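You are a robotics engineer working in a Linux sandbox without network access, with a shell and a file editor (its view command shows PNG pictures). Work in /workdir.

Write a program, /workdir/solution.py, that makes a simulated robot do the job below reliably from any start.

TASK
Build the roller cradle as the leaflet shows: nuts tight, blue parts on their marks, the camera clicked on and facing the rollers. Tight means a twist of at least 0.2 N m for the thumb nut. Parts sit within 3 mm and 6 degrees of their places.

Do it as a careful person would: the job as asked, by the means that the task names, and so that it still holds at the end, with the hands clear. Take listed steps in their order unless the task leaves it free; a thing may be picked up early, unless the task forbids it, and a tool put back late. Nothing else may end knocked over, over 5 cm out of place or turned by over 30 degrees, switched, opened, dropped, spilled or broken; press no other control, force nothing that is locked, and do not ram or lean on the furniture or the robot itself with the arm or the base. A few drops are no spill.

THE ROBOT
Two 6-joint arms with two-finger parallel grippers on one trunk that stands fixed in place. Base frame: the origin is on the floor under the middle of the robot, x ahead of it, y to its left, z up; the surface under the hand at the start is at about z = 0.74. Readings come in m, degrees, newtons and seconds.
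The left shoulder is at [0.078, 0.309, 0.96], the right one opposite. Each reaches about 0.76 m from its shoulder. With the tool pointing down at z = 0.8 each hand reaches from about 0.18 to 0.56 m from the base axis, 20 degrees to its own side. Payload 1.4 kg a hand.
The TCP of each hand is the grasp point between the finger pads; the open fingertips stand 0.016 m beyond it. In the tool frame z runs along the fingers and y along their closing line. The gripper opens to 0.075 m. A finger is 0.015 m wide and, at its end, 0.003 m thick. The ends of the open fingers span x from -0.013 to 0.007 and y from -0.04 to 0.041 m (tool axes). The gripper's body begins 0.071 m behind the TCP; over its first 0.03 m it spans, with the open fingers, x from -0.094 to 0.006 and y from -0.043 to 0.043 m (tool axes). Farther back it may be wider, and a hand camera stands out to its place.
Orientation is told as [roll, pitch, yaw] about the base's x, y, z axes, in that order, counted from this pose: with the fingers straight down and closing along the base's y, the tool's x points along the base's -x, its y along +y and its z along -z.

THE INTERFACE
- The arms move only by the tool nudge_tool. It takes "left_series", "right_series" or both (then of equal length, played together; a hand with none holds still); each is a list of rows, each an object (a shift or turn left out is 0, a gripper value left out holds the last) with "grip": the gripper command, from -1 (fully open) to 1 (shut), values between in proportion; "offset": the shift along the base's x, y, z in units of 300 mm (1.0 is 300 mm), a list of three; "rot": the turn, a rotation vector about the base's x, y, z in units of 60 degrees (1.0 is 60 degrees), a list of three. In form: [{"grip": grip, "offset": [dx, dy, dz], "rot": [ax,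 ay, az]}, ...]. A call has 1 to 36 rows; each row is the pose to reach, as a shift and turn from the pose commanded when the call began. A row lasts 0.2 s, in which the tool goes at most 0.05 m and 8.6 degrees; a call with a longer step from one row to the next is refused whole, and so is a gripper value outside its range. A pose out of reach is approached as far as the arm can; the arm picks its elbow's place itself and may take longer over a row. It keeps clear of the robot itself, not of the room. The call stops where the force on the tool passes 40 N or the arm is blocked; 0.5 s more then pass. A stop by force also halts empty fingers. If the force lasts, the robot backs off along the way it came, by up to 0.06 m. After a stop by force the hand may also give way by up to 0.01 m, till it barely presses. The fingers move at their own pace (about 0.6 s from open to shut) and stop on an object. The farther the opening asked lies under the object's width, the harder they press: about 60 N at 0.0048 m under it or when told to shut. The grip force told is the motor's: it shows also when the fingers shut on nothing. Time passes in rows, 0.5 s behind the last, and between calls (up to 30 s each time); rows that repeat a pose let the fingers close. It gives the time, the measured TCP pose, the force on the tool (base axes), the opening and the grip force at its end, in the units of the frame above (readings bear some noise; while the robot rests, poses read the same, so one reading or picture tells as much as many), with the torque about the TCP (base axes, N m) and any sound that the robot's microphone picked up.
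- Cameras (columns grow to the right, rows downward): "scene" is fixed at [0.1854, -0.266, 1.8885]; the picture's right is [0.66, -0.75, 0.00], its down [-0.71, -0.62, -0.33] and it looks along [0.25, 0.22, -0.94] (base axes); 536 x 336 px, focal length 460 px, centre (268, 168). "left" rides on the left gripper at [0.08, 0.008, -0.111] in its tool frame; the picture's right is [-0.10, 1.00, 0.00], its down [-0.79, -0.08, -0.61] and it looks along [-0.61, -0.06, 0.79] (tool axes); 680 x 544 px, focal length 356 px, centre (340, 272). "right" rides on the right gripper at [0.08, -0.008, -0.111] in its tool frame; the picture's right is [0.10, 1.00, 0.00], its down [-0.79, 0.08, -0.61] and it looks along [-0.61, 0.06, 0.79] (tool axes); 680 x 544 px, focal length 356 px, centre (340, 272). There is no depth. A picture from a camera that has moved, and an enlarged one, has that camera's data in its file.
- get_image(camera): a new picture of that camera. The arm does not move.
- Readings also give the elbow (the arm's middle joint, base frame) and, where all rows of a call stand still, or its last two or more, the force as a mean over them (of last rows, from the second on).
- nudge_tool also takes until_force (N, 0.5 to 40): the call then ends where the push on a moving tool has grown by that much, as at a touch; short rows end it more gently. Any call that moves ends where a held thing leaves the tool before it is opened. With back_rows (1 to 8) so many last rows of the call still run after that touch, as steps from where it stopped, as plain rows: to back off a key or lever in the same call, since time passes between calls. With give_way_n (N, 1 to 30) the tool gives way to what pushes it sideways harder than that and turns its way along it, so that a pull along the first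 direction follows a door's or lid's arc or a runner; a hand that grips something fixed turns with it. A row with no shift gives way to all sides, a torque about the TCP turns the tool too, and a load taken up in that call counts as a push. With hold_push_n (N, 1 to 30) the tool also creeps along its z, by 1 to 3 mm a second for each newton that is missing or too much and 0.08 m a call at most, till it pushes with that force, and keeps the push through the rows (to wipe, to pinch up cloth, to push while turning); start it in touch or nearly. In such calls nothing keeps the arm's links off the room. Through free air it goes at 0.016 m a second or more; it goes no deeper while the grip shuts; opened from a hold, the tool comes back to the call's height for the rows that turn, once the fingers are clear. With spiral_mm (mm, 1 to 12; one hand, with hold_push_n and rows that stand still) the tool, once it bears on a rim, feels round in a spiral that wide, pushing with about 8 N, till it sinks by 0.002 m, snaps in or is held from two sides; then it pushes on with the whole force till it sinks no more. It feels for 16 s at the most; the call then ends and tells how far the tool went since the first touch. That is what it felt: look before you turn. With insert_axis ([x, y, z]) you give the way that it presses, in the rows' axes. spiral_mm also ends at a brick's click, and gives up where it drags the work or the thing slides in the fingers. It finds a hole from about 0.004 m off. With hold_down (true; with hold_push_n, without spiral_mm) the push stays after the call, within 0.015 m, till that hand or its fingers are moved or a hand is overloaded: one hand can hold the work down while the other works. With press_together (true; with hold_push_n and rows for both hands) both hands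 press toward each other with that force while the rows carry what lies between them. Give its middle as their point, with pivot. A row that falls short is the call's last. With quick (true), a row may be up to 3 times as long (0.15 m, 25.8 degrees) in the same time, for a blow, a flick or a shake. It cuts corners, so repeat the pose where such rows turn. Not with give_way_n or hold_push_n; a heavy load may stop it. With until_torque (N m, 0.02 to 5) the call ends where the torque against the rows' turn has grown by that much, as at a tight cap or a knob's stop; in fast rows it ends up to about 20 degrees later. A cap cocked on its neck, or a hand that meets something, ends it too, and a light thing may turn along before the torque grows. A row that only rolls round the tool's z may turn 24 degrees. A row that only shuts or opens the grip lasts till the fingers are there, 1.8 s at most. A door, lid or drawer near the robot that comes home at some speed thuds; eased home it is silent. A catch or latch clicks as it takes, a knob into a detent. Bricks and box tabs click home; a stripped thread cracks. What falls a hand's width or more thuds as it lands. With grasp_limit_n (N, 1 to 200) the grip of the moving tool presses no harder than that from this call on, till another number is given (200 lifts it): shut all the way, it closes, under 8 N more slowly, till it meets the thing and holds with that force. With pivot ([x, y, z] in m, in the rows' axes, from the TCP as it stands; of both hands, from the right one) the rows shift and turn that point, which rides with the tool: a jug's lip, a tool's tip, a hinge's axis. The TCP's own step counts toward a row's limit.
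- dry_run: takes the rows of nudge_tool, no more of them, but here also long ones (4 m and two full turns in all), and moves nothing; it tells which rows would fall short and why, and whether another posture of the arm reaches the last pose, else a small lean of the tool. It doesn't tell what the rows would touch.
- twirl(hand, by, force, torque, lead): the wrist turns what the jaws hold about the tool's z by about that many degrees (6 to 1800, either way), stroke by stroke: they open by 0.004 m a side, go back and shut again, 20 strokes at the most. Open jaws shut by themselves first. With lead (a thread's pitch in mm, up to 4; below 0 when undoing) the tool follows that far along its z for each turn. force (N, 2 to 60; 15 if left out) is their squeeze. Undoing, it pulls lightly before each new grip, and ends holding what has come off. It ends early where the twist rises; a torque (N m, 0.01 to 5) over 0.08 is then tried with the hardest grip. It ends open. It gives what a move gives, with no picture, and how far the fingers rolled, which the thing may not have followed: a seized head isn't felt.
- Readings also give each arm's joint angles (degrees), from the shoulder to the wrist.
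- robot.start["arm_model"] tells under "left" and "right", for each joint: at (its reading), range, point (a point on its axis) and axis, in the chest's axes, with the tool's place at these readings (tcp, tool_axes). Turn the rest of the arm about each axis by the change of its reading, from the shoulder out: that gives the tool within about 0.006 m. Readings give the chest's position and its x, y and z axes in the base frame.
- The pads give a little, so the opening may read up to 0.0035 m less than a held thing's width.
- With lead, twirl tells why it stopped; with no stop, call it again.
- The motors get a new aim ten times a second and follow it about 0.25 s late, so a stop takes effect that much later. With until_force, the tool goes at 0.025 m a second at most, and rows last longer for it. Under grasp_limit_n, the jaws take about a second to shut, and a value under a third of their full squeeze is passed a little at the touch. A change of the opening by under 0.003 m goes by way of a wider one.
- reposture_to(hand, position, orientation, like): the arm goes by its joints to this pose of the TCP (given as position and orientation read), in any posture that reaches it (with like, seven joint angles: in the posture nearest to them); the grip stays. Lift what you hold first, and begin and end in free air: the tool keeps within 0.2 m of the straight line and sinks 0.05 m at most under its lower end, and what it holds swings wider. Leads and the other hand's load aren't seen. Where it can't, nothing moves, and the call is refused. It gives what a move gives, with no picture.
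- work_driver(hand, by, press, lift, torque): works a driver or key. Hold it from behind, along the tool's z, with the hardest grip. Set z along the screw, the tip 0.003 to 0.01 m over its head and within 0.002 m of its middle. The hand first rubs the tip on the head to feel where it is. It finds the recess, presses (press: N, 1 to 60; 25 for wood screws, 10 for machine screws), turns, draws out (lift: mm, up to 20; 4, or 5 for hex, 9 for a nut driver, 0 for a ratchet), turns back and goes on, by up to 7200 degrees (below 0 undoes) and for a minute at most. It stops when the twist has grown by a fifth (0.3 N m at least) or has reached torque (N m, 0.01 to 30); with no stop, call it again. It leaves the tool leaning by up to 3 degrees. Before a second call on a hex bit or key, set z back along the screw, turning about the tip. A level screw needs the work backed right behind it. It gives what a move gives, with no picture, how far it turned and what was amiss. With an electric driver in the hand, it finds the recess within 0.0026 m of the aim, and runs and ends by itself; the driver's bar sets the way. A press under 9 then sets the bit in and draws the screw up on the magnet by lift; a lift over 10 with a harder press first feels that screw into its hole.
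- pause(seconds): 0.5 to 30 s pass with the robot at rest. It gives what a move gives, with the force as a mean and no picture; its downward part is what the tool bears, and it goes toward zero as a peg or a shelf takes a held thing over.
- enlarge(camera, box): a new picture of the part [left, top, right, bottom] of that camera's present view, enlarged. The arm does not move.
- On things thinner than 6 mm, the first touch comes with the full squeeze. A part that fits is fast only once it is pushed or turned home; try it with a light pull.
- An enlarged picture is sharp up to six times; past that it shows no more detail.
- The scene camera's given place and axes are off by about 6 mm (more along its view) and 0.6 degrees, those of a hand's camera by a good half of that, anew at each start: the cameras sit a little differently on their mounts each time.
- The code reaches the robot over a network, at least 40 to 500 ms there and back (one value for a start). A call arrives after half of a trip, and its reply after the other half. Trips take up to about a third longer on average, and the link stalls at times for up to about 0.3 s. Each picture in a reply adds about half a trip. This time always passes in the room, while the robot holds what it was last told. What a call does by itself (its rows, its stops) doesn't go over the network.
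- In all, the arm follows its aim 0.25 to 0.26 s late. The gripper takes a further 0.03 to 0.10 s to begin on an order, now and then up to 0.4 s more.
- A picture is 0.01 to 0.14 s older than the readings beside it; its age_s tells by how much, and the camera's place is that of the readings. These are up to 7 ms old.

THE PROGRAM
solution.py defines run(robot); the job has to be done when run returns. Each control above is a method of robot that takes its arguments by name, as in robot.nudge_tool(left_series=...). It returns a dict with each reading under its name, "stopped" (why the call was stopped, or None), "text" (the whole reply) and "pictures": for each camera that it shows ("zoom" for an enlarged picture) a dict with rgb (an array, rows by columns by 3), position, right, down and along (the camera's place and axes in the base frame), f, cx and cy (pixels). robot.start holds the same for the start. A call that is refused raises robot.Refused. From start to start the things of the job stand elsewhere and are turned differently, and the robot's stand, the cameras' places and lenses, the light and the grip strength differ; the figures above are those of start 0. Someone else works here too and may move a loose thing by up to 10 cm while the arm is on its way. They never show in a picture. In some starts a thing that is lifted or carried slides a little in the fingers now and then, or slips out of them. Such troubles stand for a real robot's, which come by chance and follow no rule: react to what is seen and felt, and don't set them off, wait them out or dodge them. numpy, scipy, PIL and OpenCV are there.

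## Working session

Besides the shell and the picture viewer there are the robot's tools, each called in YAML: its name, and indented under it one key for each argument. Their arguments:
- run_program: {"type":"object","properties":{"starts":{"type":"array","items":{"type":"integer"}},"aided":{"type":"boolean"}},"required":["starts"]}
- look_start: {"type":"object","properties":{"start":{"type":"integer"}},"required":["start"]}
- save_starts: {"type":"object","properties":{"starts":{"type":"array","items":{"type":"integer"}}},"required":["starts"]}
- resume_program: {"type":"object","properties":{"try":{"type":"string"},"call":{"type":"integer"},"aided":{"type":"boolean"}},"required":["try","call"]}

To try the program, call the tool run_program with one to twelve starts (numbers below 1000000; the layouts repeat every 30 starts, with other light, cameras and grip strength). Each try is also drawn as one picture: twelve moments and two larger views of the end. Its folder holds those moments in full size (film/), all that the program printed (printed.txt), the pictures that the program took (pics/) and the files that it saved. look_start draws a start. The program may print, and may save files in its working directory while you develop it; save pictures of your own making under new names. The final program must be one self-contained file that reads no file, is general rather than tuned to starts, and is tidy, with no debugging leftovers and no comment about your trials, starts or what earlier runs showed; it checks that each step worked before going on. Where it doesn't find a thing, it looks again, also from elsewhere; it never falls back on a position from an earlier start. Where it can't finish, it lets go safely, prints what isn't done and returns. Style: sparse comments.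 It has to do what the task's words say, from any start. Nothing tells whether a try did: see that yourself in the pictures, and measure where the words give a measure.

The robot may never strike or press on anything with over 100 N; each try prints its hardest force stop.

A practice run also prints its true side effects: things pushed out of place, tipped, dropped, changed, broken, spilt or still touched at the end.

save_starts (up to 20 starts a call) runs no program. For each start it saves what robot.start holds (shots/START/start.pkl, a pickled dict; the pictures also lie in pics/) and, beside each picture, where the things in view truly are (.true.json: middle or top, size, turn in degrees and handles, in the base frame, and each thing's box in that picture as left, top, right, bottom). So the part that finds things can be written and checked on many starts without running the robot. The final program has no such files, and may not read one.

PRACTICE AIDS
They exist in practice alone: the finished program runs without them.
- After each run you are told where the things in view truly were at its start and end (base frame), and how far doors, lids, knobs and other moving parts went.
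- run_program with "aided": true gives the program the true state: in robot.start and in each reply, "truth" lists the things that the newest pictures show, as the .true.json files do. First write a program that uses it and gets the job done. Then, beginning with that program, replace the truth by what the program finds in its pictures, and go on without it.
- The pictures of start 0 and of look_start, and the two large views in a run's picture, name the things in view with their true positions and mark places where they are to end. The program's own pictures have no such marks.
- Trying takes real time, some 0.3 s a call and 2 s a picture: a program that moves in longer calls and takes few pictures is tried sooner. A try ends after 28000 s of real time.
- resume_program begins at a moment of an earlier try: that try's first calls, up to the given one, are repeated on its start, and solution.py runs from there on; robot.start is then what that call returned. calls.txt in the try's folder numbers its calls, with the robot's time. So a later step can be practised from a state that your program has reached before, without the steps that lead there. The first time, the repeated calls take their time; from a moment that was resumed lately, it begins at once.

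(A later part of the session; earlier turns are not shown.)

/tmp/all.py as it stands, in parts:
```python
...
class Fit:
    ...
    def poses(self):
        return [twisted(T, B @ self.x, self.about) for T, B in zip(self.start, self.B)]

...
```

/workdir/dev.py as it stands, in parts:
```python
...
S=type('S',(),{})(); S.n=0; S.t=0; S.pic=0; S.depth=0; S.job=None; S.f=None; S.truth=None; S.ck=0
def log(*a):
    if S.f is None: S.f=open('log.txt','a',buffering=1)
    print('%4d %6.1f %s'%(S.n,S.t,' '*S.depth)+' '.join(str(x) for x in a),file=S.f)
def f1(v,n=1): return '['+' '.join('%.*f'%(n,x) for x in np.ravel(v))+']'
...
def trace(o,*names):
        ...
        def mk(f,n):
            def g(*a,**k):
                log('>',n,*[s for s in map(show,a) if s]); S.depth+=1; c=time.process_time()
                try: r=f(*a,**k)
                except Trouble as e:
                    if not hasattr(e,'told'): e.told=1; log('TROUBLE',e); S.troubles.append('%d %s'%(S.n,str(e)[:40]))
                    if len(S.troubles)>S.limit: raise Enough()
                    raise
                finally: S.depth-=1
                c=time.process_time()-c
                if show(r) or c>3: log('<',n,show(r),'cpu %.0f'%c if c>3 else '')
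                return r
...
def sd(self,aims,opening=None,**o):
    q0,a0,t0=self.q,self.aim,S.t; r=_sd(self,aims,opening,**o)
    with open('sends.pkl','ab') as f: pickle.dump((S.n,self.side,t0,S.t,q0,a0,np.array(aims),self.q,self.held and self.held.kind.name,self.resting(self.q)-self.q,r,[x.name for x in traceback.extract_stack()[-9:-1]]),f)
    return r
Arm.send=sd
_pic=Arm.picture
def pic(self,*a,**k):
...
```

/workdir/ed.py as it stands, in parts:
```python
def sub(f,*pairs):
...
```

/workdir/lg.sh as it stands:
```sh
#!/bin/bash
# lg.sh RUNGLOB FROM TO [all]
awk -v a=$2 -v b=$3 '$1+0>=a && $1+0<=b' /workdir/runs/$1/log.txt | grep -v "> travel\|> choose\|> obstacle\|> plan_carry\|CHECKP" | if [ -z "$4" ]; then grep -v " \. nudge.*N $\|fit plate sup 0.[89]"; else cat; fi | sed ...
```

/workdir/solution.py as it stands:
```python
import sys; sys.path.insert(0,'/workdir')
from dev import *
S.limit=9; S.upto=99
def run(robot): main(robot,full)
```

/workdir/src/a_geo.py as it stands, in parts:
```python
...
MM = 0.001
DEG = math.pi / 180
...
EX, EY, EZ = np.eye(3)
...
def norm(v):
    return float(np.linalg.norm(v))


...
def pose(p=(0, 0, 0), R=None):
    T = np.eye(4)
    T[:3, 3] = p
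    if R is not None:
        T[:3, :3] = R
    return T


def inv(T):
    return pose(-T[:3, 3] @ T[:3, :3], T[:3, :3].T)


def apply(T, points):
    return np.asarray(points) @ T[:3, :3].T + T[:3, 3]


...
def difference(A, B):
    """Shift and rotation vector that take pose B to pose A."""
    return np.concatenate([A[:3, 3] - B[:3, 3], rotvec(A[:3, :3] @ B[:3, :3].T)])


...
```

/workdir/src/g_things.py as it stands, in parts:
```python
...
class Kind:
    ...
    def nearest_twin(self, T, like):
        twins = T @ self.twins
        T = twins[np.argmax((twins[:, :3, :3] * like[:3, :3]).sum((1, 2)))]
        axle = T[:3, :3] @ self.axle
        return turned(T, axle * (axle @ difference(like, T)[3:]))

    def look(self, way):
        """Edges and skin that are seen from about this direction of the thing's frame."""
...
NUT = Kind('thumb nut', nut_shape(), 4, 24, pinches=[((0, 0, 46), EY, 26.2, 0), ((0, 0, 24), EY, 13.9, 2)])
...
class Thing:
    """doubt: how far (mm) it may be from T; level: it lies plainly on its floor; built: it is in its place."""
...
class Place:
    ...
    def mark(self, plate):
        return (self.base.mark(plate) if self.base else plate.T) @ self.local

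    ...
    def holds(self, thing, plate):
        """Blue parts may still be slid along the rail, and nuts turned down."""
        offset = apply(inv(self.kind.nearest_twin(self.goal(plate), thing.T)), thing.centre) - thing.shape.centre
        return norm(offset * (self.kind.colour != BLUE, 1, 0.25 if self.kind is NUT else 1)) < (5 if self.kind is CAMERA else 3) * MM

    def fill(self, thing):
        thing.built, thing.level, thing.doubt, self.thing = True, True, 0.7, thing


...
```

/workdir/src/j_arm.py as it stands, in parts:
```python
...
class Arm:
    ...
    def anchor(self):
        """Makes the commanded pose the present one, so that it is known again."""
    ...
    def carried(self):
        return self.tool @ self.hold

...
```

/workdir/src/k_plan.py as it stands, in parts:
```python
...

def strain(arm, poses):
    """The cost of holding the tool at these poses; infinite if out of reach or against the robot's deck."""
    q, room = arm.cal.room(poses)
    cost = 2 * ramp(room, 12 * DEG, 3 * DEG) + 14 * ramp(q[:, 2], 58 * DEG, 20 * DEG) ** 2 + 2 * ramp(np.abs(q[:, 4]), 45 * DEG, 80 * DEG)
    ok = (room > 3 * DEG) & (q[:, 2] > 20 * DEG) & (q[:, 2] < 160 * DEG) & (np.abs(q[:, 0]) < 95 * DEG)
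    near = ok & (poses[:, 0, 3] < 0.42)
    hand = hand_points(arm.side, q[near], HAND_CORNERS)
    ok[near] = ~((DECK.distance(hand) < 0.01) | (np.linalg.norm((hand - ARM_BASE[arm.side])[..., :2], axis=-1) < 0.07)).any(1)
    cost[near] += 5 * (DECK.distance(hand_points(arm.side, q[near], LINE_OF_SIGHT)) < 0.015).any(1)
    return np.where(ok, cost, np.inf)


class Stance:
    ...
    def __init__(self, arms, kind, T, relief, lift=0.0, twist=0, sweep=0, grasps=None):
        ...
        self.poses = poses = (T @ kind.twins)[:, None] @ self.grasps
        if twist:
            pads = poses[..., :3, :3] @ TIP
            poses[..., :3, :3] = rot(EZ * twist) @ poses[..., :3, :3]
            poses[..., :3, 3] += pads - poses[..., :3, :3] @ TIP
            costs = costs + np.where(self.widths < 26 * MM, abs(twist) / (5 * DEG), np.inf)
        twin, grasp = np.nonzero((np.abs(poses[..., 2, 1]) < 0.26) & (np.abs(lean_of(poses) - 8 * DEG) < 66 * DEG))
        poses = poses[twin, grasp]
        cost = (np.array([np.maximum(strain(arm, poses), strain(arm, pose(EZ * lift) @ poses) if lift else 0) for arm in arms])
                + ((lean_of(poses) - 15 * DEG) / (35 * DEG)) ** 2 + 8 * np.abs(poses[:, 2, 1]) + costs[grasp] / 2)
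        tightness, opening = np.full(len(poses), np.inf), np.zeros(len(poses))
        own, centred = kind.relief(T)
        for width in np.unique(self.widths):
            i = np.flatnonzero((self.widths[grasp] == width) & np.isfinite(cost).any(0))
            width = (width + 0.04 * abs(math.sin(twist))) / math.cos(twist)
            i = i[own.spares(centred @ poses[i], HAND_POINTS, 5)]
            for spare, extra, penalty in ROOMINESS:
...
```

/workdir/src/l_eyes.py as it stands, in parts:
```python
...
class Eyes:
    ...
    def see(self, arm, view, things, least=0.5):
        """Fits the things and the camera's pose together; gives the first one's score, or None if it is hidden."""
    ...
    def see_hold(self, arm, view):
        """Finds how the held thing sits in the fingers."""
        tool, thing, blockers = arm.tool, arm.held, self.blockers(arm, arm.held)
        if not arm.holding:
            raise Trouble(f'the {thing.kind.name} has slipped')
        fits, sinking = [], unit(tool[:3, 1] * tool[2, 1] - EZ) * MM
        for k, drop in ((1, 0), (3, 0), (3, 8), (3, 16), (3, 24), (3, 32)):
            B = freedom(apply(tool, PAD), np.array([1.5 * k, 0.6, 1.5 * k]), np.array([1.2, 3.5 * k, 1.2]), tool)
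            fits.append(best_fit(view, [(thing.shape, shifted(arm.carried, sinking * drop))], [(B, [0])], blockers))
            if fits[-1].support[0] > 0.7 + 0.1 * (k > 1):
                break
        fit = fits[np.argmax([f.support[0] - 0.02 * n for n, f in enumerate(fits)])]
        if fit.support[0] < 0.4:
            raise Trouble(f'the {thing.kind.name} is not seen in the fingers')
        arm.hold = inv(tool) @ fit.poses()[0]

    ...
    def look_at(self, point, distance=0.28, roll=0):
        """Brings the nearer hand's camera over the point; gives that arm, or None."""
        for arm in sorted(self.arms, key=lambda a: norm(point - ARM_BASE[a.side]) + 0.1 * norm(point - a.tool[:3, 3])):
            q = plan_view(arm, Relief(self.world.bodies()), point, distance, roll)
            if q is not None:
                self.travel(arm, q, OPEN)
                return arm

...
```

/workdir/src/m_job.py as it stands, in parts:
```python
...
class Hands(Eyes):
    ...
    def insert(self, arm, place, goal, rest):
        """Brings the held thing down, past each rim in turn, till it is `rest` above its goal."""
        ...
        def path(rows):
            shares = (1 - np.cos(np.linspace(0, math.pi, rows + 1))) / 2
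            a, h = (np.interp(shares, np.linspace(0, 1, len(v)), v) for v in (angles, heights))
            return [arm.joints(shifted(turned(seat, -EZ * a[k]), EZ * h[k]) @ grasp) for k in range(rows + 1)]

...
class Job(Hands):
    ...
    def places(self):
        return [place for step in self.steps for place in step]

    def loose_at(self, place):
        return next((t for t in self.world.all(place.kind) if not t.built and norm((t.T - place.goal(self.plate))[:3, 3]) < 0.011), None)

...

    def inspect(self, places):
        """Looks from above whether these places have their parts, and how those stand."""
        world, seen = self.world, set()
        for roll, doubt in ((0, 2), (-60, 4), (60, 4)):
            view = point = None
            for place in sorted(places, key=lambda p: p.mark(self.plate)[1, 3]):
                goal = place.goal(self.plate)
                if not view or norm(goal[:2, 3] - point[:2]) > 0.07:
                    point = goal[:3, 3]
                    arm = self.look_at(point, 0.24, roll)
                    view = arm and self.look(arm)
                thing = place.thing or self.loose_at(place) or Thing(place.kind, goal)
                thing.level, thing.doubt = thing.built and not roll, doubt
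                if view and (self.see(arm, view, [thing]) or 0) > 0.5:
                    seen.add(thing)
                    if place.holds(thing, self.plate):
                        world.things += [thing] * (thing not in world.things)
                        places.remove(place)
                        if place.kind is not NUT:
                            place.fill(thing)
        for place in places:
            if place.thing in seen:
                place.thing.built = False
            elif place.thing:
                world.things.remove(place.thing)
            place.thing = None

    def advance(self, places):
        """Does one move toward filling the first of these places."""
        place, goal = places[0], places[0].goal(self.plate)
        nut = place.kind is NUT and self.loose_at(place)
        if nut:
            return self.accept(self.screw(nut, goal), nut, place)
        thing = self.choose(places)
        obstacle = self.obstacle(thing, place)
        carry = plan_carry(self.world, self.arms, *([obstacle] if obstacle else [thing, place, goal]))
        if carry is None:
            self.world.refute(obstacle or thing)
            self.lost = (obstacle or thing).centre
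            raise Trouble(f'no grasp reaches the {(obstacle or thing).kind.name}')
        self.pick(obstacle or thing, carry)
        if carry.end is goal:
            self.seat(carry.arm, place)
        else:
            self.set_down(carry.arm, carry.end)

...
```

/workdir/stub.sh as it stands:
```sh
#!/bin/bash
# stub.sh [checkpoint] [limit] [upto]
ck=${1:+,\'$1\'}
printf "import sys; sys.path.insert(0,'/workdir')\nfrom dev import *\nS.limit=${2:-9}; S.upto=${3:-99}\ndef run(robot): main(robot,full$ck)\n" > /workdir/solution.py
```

View /workdir/v/a.png

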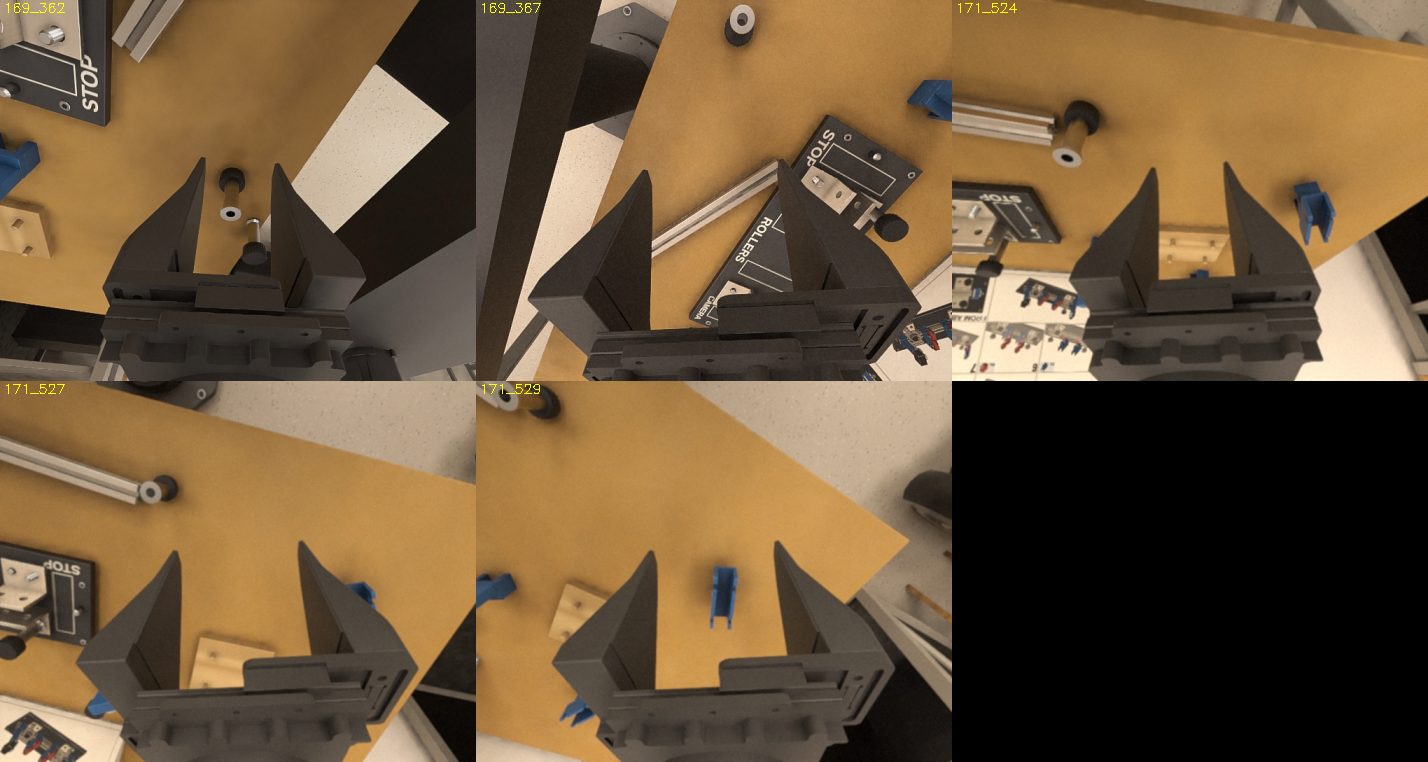

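```bash
cd /workdir; ./edit <<'E'
sub('src/m_job.py',('    def inspect(self, places):','    def advance('),'''    def inspect(self, places):
        """Looks from up to three sides whether these places have their parts, and how those stand."""
        world, seen, missed = self.world, set(), []
        for aside, roll, doubt in ((0, 0, 2), (-70, -50, 4), (70, 50, 4)):
            view = point = None
            for place in sorted(places, key=lambda p: (round(p.mark(self.plate)[1, 3], 2), -p.mark(self.plate)[2, 3])):
                goal = place.goal(self.plate)
                if not view or norm(goal[:2, 3] - point[:2]) > 0.07:
                    point = apply(goal, place.kind.shape.centre)
                    arm = self.look_at(point + self.plate.T[:3, 0] * aside * MM, 0.25, roll)
                    view = arm and self.look(arm)
                thing = place.thing or self.loose_at(place) or Thing(place.kind, goal)
                thing.level, thing.doubt = thing.built and thing not in [*seen, *missed], doubt
                score = view and self.see(arm, view, [thing])
                if score is None:
                    continue
                (seen.add if score > 0.5 else missed.append)(thing)
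                if score > 0.5 and place.holds(thing, self.plate):
                    world.things += [thing] * (thing not in world.things)
                    places.remove(place)
                    if place.kind is not NUT:
                        place.fill(thing)
        for place in places:
            if place.thing in seen:
                place.thing.built, place.thing = False, None
            elif missed.count(place.thing) > 1:
                world.things.remove(place.thing)
                place.thing = None
            elif place.thing:
                place.fill(place.thing)

''')
sub('src/l_eyes.py','arm.hold = inv(tool) @ fit.poses()[0]','arm.hold = inv(tool) @ thing.kind.nearest_twin(fit.poses()[0], arm.carried)')
sub('src/k_plan.py','def strain(arm, poses):','def strain(arm, poses, least_bend=20):','(q[:, 2] > 20 * DEG)','(q[:, 2] > least_bend * DEG)',
 'np.maximum(strain(arm, poses), strain(arm, pose(EZ * lift) @ poses) if lift else 0) for arm in arms])',
 'np.max([strain(arm, pose(EZ * h) @ poses, 26 if lift else 20) for h in {0, lift}], 0) for arm in arms])')
sub('src/g_things.py',('        offset = apply(inv(self.kind.nearest_twin(self.goal','    def fill('),'''        T = inv(self.kind.nearest_twin(self.goal(plate), thing.T)) @ thing.T
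        offset = (apply(T, thing.shape.centre) - thing.shape.centre) * (self.kind.colour != BLUE, 1, 0.25 if self.kind is NUT else 1)
        return norm(offset) < (4.5 if self.base else 3) * MM and norm(difference(T, np.eye(4))[3:]) < 20 * DEG

''')
E
sed -n '/def inspect/,/def next_move/p' src/m_job.py | tail -32; cat ed.py; cat src/a_geo.py
```

```text
                    places.remove(place)
                    if place.kind is not NUT:
                        place.fill(thing)
        for place in places:
            if place.thing in seen:
                place.thing.built, place.thing = False, None
            elif missed.count(place.thing) > 1:
                world.things.remove(place.thing)
                place.thing = None
            elif place.thing:
                place.fill(place.thing)

    def advance(self, places):
        """Does one move toward filling the first of these places."""
        place, goal = places[0], places[0].goal(self.plate)
        nut = place.kind is NUT and self.loose_at(place)
        if nut:
            return self.accept(self.screw(nut, goal), nut, place)
        thing = self.choose(places)
        obstacle = self.obstacle(thing, place)
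        carry = plan_carry(self.world, self.arms, *([obstacle] if obstacle else [thing, place, goal]))
        if carry is None:
            self.world.refute(obstacle or thing)
            self.lost = (obstacle or thing).centre
            raise Trouble(f'no grasp reaches the {(obstacle or thing).kind.name}')
        self.pick(obstacle or thing, carry)
        if carry.end is goal:
            self.seat(carry.arm, place)
        else:
            self.set_down(carry.arm, carry.end)

    def next_move(self):
def sub(f,*pairs):
    f='/workdir/'+f; s=open(f).read()
    for a,b in zip(pairs[::2],pairs[1::2]):
        if isinstance(a,tuple):
            assert s.count(a[0])==1,(f,a[0],s.count(a[0])); i=s.index(a[0]); j=s.index(a[1],i+1) if a[1] else len(s); s=s[:i]+b+s[j:]
        else:
            assert s.count(a)==1,(f,a,s.count(a)); s=s.replace(a,b)
    open(f,'w').write(s)
"""Builds the roller cradle: finds the parts by their shapes, plans the grasps and seats each part by sight and touch."""
import copy
import itertools
import math
from functools import cache, cached_property

import cv2
import numpy as np
from scipy.spatial import ConvexHull

MM = 0.001
DEG = math.pi / 180
TABLE_Z = 0.74
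EX, EY, EZ = np.eye(3)


# ---------------------------------------------------------------- poses and pictures

def norm(v):
    return float(np.linalg.norm(v))


def unit(v):
    return v / np.maximum(np.linalg.norm(v, axis=-1, keepdims=True), 1e-12)


def wrap(a):
    return (a + math.pi) % (2 * math.pi) - math.pi


def rot(v):
    return cv2.Rodrigues(np.array(v, float))[0]


def rotvec(R):
    v = np.array([R[2, 1] - R[1, 2], R[0, 2] - R[2, 0], R[1, 0] - R[0, 1]]) / 2
    s, c = norm(v), (R[0, 0] + R[1, 1] + R[2, 2] - 1) / 2
    if c < -0.99:
        return cv2.Rodrigues(np.array(R[:3, :3]))[0].ravel()
    return v * (math.atan2(s, c) / s) if s > 1e-12 else v


def pose(p=(0, 0, 0), R=None):
    T = np.eye(4)
    T[:3, 3] = p
    if R is not None:
        T[:3, :3] = R
    return T


def inv(T):
    return pose(-T[:3, 3] @ T[:3, :3], T[:3, :3].T)


def apply(T, points):
    return np.asarray(points) @ T[:3, :3].T + T[:3, 3]


def shifted(T, d):
    return pose(T[:3, 3] + d, T[:3, :3])


def turned(T, v, about=None):
    about = T[:3, 3] if about is None else about
    R = rot(v)
    return pose(about + R @ (T[:3, 3] - about), R @ T[:3, :3])


def difference(A, B):
    """Shift and rotation vector that take pose B to pose A."""
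    return np.concatenate([A[:3, 3] - B[:3, 3], rotvec(A[:3, :3] @ B[:3, :3].T)])


def moved(T, d):
    return pose(T[:3, 3] + d[:3], rot(d[3:]) @ T[:3, :3])


def standing(x, y, z, yaw):
    return pose((x, y, z), rot(EZ * yaw))


def heading(v):
    return math.atan2(v[1], v[0])


def ramp(x, zero, one):
    return np.clip((x - zero) / (one - zero), 0, 1)


class View:
    """A picture with the pose T of its camera (right, down, along)."""

    def __init__(self, picture):
        u, _, vt = np.linalg.svd(np.array([picture['right'], picture['down'], picture['along']], float).T)
        self.T = pose(picture['position'], u @ vt)
        self.f = float(picture['f'])
        self.c = np.array([picture['cx'], picture['cy']], float) - 0.5
        self.rgb = np.asarray(picture['rgb'])

    def project(self, points):
        p = (np.asarray(points) - self.T[:3, 3]) @ self.T[:3, :3]
        return p[..., :2] / np.maximum(p[..., 2:], 1e-3) * self.f + self.c

    def rays(self, pixels):
        d = (np.asarray(pixels, float) - self.c) / self.f
        return d @ self.T[:3, :2].T + self.T[:3, 2]

    def at_height(self, pixels, z):
        d = self.rays(pixels)
        return self.T[:3, 3] + d * ((z - self.T[2, 3]) / np.minimum(d[..., 2:], -1e-3))

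    def shows(self, points, border=0):
        uv = self.project(points)
        return ((uv >= border) & (uv < np.array(self.rgb.shape[1::-1]) - border)).all(-1)

    @cached_property
    def tones(self):
        level = max(float(np.percentile(self.rgb[::8, ::8], 80)), 1)
        return cv2.GaussianBlur(np.sqrt(self.rgb.astype(np.float32) / level + 0.03), (0, 0), 0.7)

    @cached_property
    def colours(self):
        """How much each pixel looks like each material, judged against the table's wood."""
        r, g, b = np.log(cv2.GaussianBlur(self.rgb, (0, 0), 0.8).astype(np.float32) + 6).transpose(2, 0, 1)
        wood = (r - g > 0.08) & (r - g < 0.58) & (g - b > 0.4)
        r0, g0, b0 = [float(np.median(c[wood][::7])) for c in (r, g, b)] if wood.mean() > 0.01 else (5.1, 4.8, 4.1)
        grey, light = 1 - (r - b) / (r0 - b0), np.exp(r - r0)
        red, blue = ramp(r - g - r0 + g0, 0.25, 0.42), ramp(grey, 1.15, 1.4)
        black = ramp(light - 0.3 * ramp(grey, 0.2, 0.7), 0.36, 0.24) * (1 - blue) * (1 - red)
        plain = (1 - blue) * (1 - red) * (1 - black)
        pale = plain * ramp(grey, 0.09, 0.17) * ramp(grey, 0.45, 0.35) * ramp(light, 0.7, 0.9)
        wood = plain * ramp(np.abs(grey), 0.2, 0.1) * ramp(np.abs(r - g - r0 + g0), 0.12, 0.06)
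        return np.dstack([wood, pale, black, plain * ramp(grey, 0.2, 0.5), blue, red])

    def cut(self, point, reach, size):
        """A square view of `size` pixels that reaches so far to each side of the point."""
        half = int(min(reach * self.f / max((point - self.T[:3, 3]) @ self.T[:3, 2], 0.05), 700)) + 2
        corner = np.round(self.project(point)).astype(int) - half
        columns, rows = (np.clip(c + np.arange(2 * half), 0, n - 1) for c, n in zip(corner, self.rgb.shape[1::-1]))
        part = copy.copy(self)
        for name in ('rgb', 'tones', 'colours'):
            layers = getattr(self, name)[rows][:, columns]
            setattr(part, name, np.dstack([cv2.resize(layers[..., k:k + 3], (size, size), interpolation=cv2.INTER_AREA)
                                           for k in range(0, layers.shape[2], 3)]))
        part.f, part.c = self.f * size / (2 * half), (self.c - corner + 0.5) * size / (2 * half) - 0.5
        return part
```

```bash
cd /workdir; ls runs/028_start173/ck09*; ./stub.sh 028_start173/ck0961.pkl; cat solution.py
```

```text
runs/028_start173/ck0915.pkl
runs/028_start173/ck0921.pkl
runs/028_start173/ck0961.pkl
runs/028_start173/ck0977.pkl
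import sys; sys.path.insert(0,'/workdir')
from dev import *
S.limit=9; S.upto=99
def run(robot): main(robot,full,'028_start173/ck0961.pkl')
```

resume_program:
  try: "028_start173"
  call: 961

```text
start 173: the program ran to its end; ended at 1572 s after 11 calls; force stops 0; side effects: none; picture: runs/029_start173/film.png
truly, at the start (base frame, m): cradle bracket middle [0.495, 0.066, 0.76], turned 168.0 degrees; cradle bracket middle [0.288, 0.443, 0.76], turned 59.0 degrees; cradle bracket middle [0.465, -0.385, 0.76], turned 57.0 degrees; cradle rail middle [0.282, -0.141, 0.75], turned -84.0 degrees; roller saddle middle [0.539, 0.231, 0.767], turned 22.0 degrees; roller middle [0.408, -0.514, 0.77], turned -96.0 degrees; roller saddle middle [0.453, 0.163, 0.767], turned 70.0 degrees; roller middle [0.458, -0.519, 0.77], turned -96.0 degrees; roller middle [0.507, -0.524, 0.77], turned -96.0 degrees; end stop middle [0.308, 0.116, 0.79], turned -23.0 degrees; camera post middle [0.283, -0.334, 0.788], turned 166.0 degrees; thumb nut middle [0.429, 0.315, 0.778], turned -27.0 degrees; thumb nut middle [0.287, 0.188, 0.766], turned -53.0 degrees; thumb nut middle [0.376, 0.123, 0.766], turned 8.0 degrees; thumb nut middle [0.483, -0.003, 0.766], turned -88.0 degrees; camera middle [0.212, -0.05, 0.755], turned -131.0 degrees
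truly, at the end (base frame, m): cradle bracket middle [0.369, -0.005, 0.772], turned 90.0 degrees; cradle bracket middle [0.431, -0.005, 0.772], turned -90.0 degrees; cradle bracket middle [0.369, -0.195, 0.772], turned 90.0 degrees; cradle bracket middle [0.431, -0.195, 0.772], turned -91.0 degrees; cradle rail middle [0.4, -0.101, 0.762], turned -90.0 degrees; roller saddle middle [0.399, -0.142, 0.78], turned 90.0 degrees; roller middle [0.422, -0.059, 0.802], turned -91.0 degrees; roller middle [0.377, -0.057, 0.802], turned -91.0 degrees; roller saddle middle [0.399, -0.058, 0.78], turned 89.0 degrees; roller middle [0.422, -0.143, 0.802], turned -90.0 degrees; roller middle [0.376, -0.142, 0.802], turned -89.0 degrees; end stop middle [0.4, 0.038, 0.803], turned -90.0 degrees; camera post middle [0.399, -0.238, 0.801], turned 90.0 degrees; thumb nut middle [0.364, 0.008, 0.783], turned -61.0 degrees; thumb nut middle [0.436, 0.008, 0.783], turned -43.0 degrees; thumb nut middle [0.364, -0.208, 0.783], turned -68.0 degrees
The cradle is built.
[] calls 972 pics 4 t 1572 real 20 cpu 3 MB 162
```

```bash
cd /workdir; ./lg.sh 029_start173 961 999 | grep -v "fit"; grep -H "TROUBLE" runs/02[3-8]_*/log.txt | sed 's/runs\///; s/\/log.txt//; s/  */ /g' | cut -c1-110 | grep -v "start173\|start152" | awk '{$2="";$3=""; print}' | sed 's/^[^ ]* *//; s/^[0-9.]* *//' | sort | uniq -c | sort -rn | head -40; grep -H "left the tool" runs/0*/log.txt | grep nudge | sed 's/  */ /g' | cut -c1-140
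```

```text
 961 0.0 > inspect <at saddle [-42 0]>
 963 1549.3 BUILT <at camera [0 0]> [-0.5 -0.8 1.0 0.4 0.6 -0.3]
 963 1549.3 BUILT <at camera post [138 0]> [-0.5 -1.4 2.4 0.3 0.6 0.3]
 965 1551.8 BUILT <at roller [0 23]> [-0.2 -1.3 0.1 -0.0 -0.1 -0.2]
 965 1551.8 BUILT <at roller [0 -23]> [-0.4 -1.0 1.0 -0.0 0.1 0.3]
 965 1551.8 BUILT <at saddle [42 0]> [0.3 -1.2 0.5 -0.4 -0.5 -0.0]
 967 1554.1 BUILT <at roller [0 23]> [0.3 -0.9 0.0 -0.0 -0.1 -0.9]
 967 1554.1 BUILT <at roller [0 -23]> [-1.1 0.1 0.7 -0.0 -0.0 -0.6]
 967 1554.1 BUILT <at saddle [-42 0]> [-0.1 -0.7 0.3 0.0 -0.2 -0.8]
 969 1560.8 . repos l 0 [99.1 524.4 1029.1] F [1 3 3] Tz 0.02 gap 52.3 0N 
 971 1566.0 BUILT <at end stop [-138 0]> [-0.7 0.1 0.4 -0.0 0.1 -0.2]
 971 1566.0 > withdraw
 972 1571.6 PRINT The cradle is built.
     34 TROUBLE the thumb nut is not where it was
     11 TROUBLE the leaflet is not found
      9 no grasp reaches the saddle
      9 TROUBLE the bracket is not where it was
      9 TROUBLE a place is out of reach
      8 TROUBLE no grasp reaches the rail
      5 TROUBLE the rail does not go in
      4 no grasp reaches the camera
      4 TROUBLE the roller sits badly in the fingers
      3 the roller is not in its place
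      3 TROUBLE the saddle is not where it was
      2 the roller sits badly in the fingers
      2 TROUBLE the fingers do not get to the thumb nut
      1 the roller does not go in
      1 stopped in row 3 (right hand): the force on the tool passed its limit at 40 N
      1 TROUBLE the rail is not where it was
      1 TROUBLE the bracket needs another grasp
      1 TROUBLE the bracket is not in its place
      1 TROUBLE the bracket does not go in
      1 TROUBLE stopped in row 9 (left hand): the force on the tool passed its limit at 40 N (t
      1 TROUBLE stopped in row 6 (left hand): the held thing left the tool; the commanded pos
      1 TROUBLE stopped in row 15 (right hand): the held thing left the tool; the commanded po
      1 TROUBLE stopped in row 1 (left hand): the force on the tool passed its limit at 40 N
      1 TROUBLE out of reach
      1 TROUBLE no grasp reaches the thumb nut
      1 TROUBLE no grasp reaches the bracket
runs/015_start31/log.txt: 629 1077.2 . nudge l 1 [570.5 11.1 808.5] F [-1 0 -1] Tz -0.01 gap 23.9 0N STOP stopped in row 1 (left hand): the 
runs/015_start38/log.txt: 358 581.1 . nudge l 13 [543.3 46.8 824.6] F [4 -0 2] Tz -0.05 gap 24.5 0N STOP stopped in row 8 (left hand): the h
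runs/024_start132/log.txt: 211 371.4 . nudge r 19 [521.2 -46.1 896.9] F [1 1 0] Tz 0.00 gap 0.0 39N STOP stopped in row 15 (right hand): the
runs/028_start151/log.txt: 606 1408.8 . nudge l 6 [399.4 316.7 820.3] F [-0 -0 -0] Tz -0.01 gap 0.0 38N STOP stopped in row 6 (left hand): t
```

```bash
cd /workdir; ./edit <<'E'
sub('src/g_things.py','(4.5 if self.base else 3)','(4.5 if self.base or thing.built else 3)')
sub('dev.py','''Arm.send=sd
''','''S.drops=0; S.rng=np.random.default_rng()
def inject(self,aims,opening=None,**o):
    names=[x.name for x in traceback.extract_stack()[-9:-1]]
    if S.drops and self.held and self.holding and 'travel' in names and 'recover' not in names and S.rng.random()<0.11:
        S.drops-=1; k=int(S.rng.integers(2,len(aims))); name=self.held.kind.name
        r=sd(self,aims[:k],opening,**o)
        if r: return r
        log('INJECT',name,f1(self.carried[:3,3]*1e3,0)); S.troubles.append('%d DROP %s'%(S.n,name))
        sd(self,[self.aim],self.gap+0.012); sd(self,[self.aim],0); self.anchor()
        return 'injected'
    return sd(self,aims,opening,**o)
Arm.send=inject
''',"""S.troubles.append('%d %s'%(S.n,str(e)[:40]))""","""S.troubles+=['%d %s'%(S.n,str(e)[:40])]*(str(e)!='injected')""")
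E
./stub.sh "" 14; sed -i 's/^S.limit/S.drops=2; S.limit/' solution.py; cat solution.py; cd /tmp/w; python3 -c "
import sys; sys.path.insert(0,'/workdir'); import dev"
```

```text
import sys; sys.path.insert(0,'/workdir')
from dev import *
S.drops=2; S.limit=14; S.upto=99
def run(robot): main(robot,full)
```

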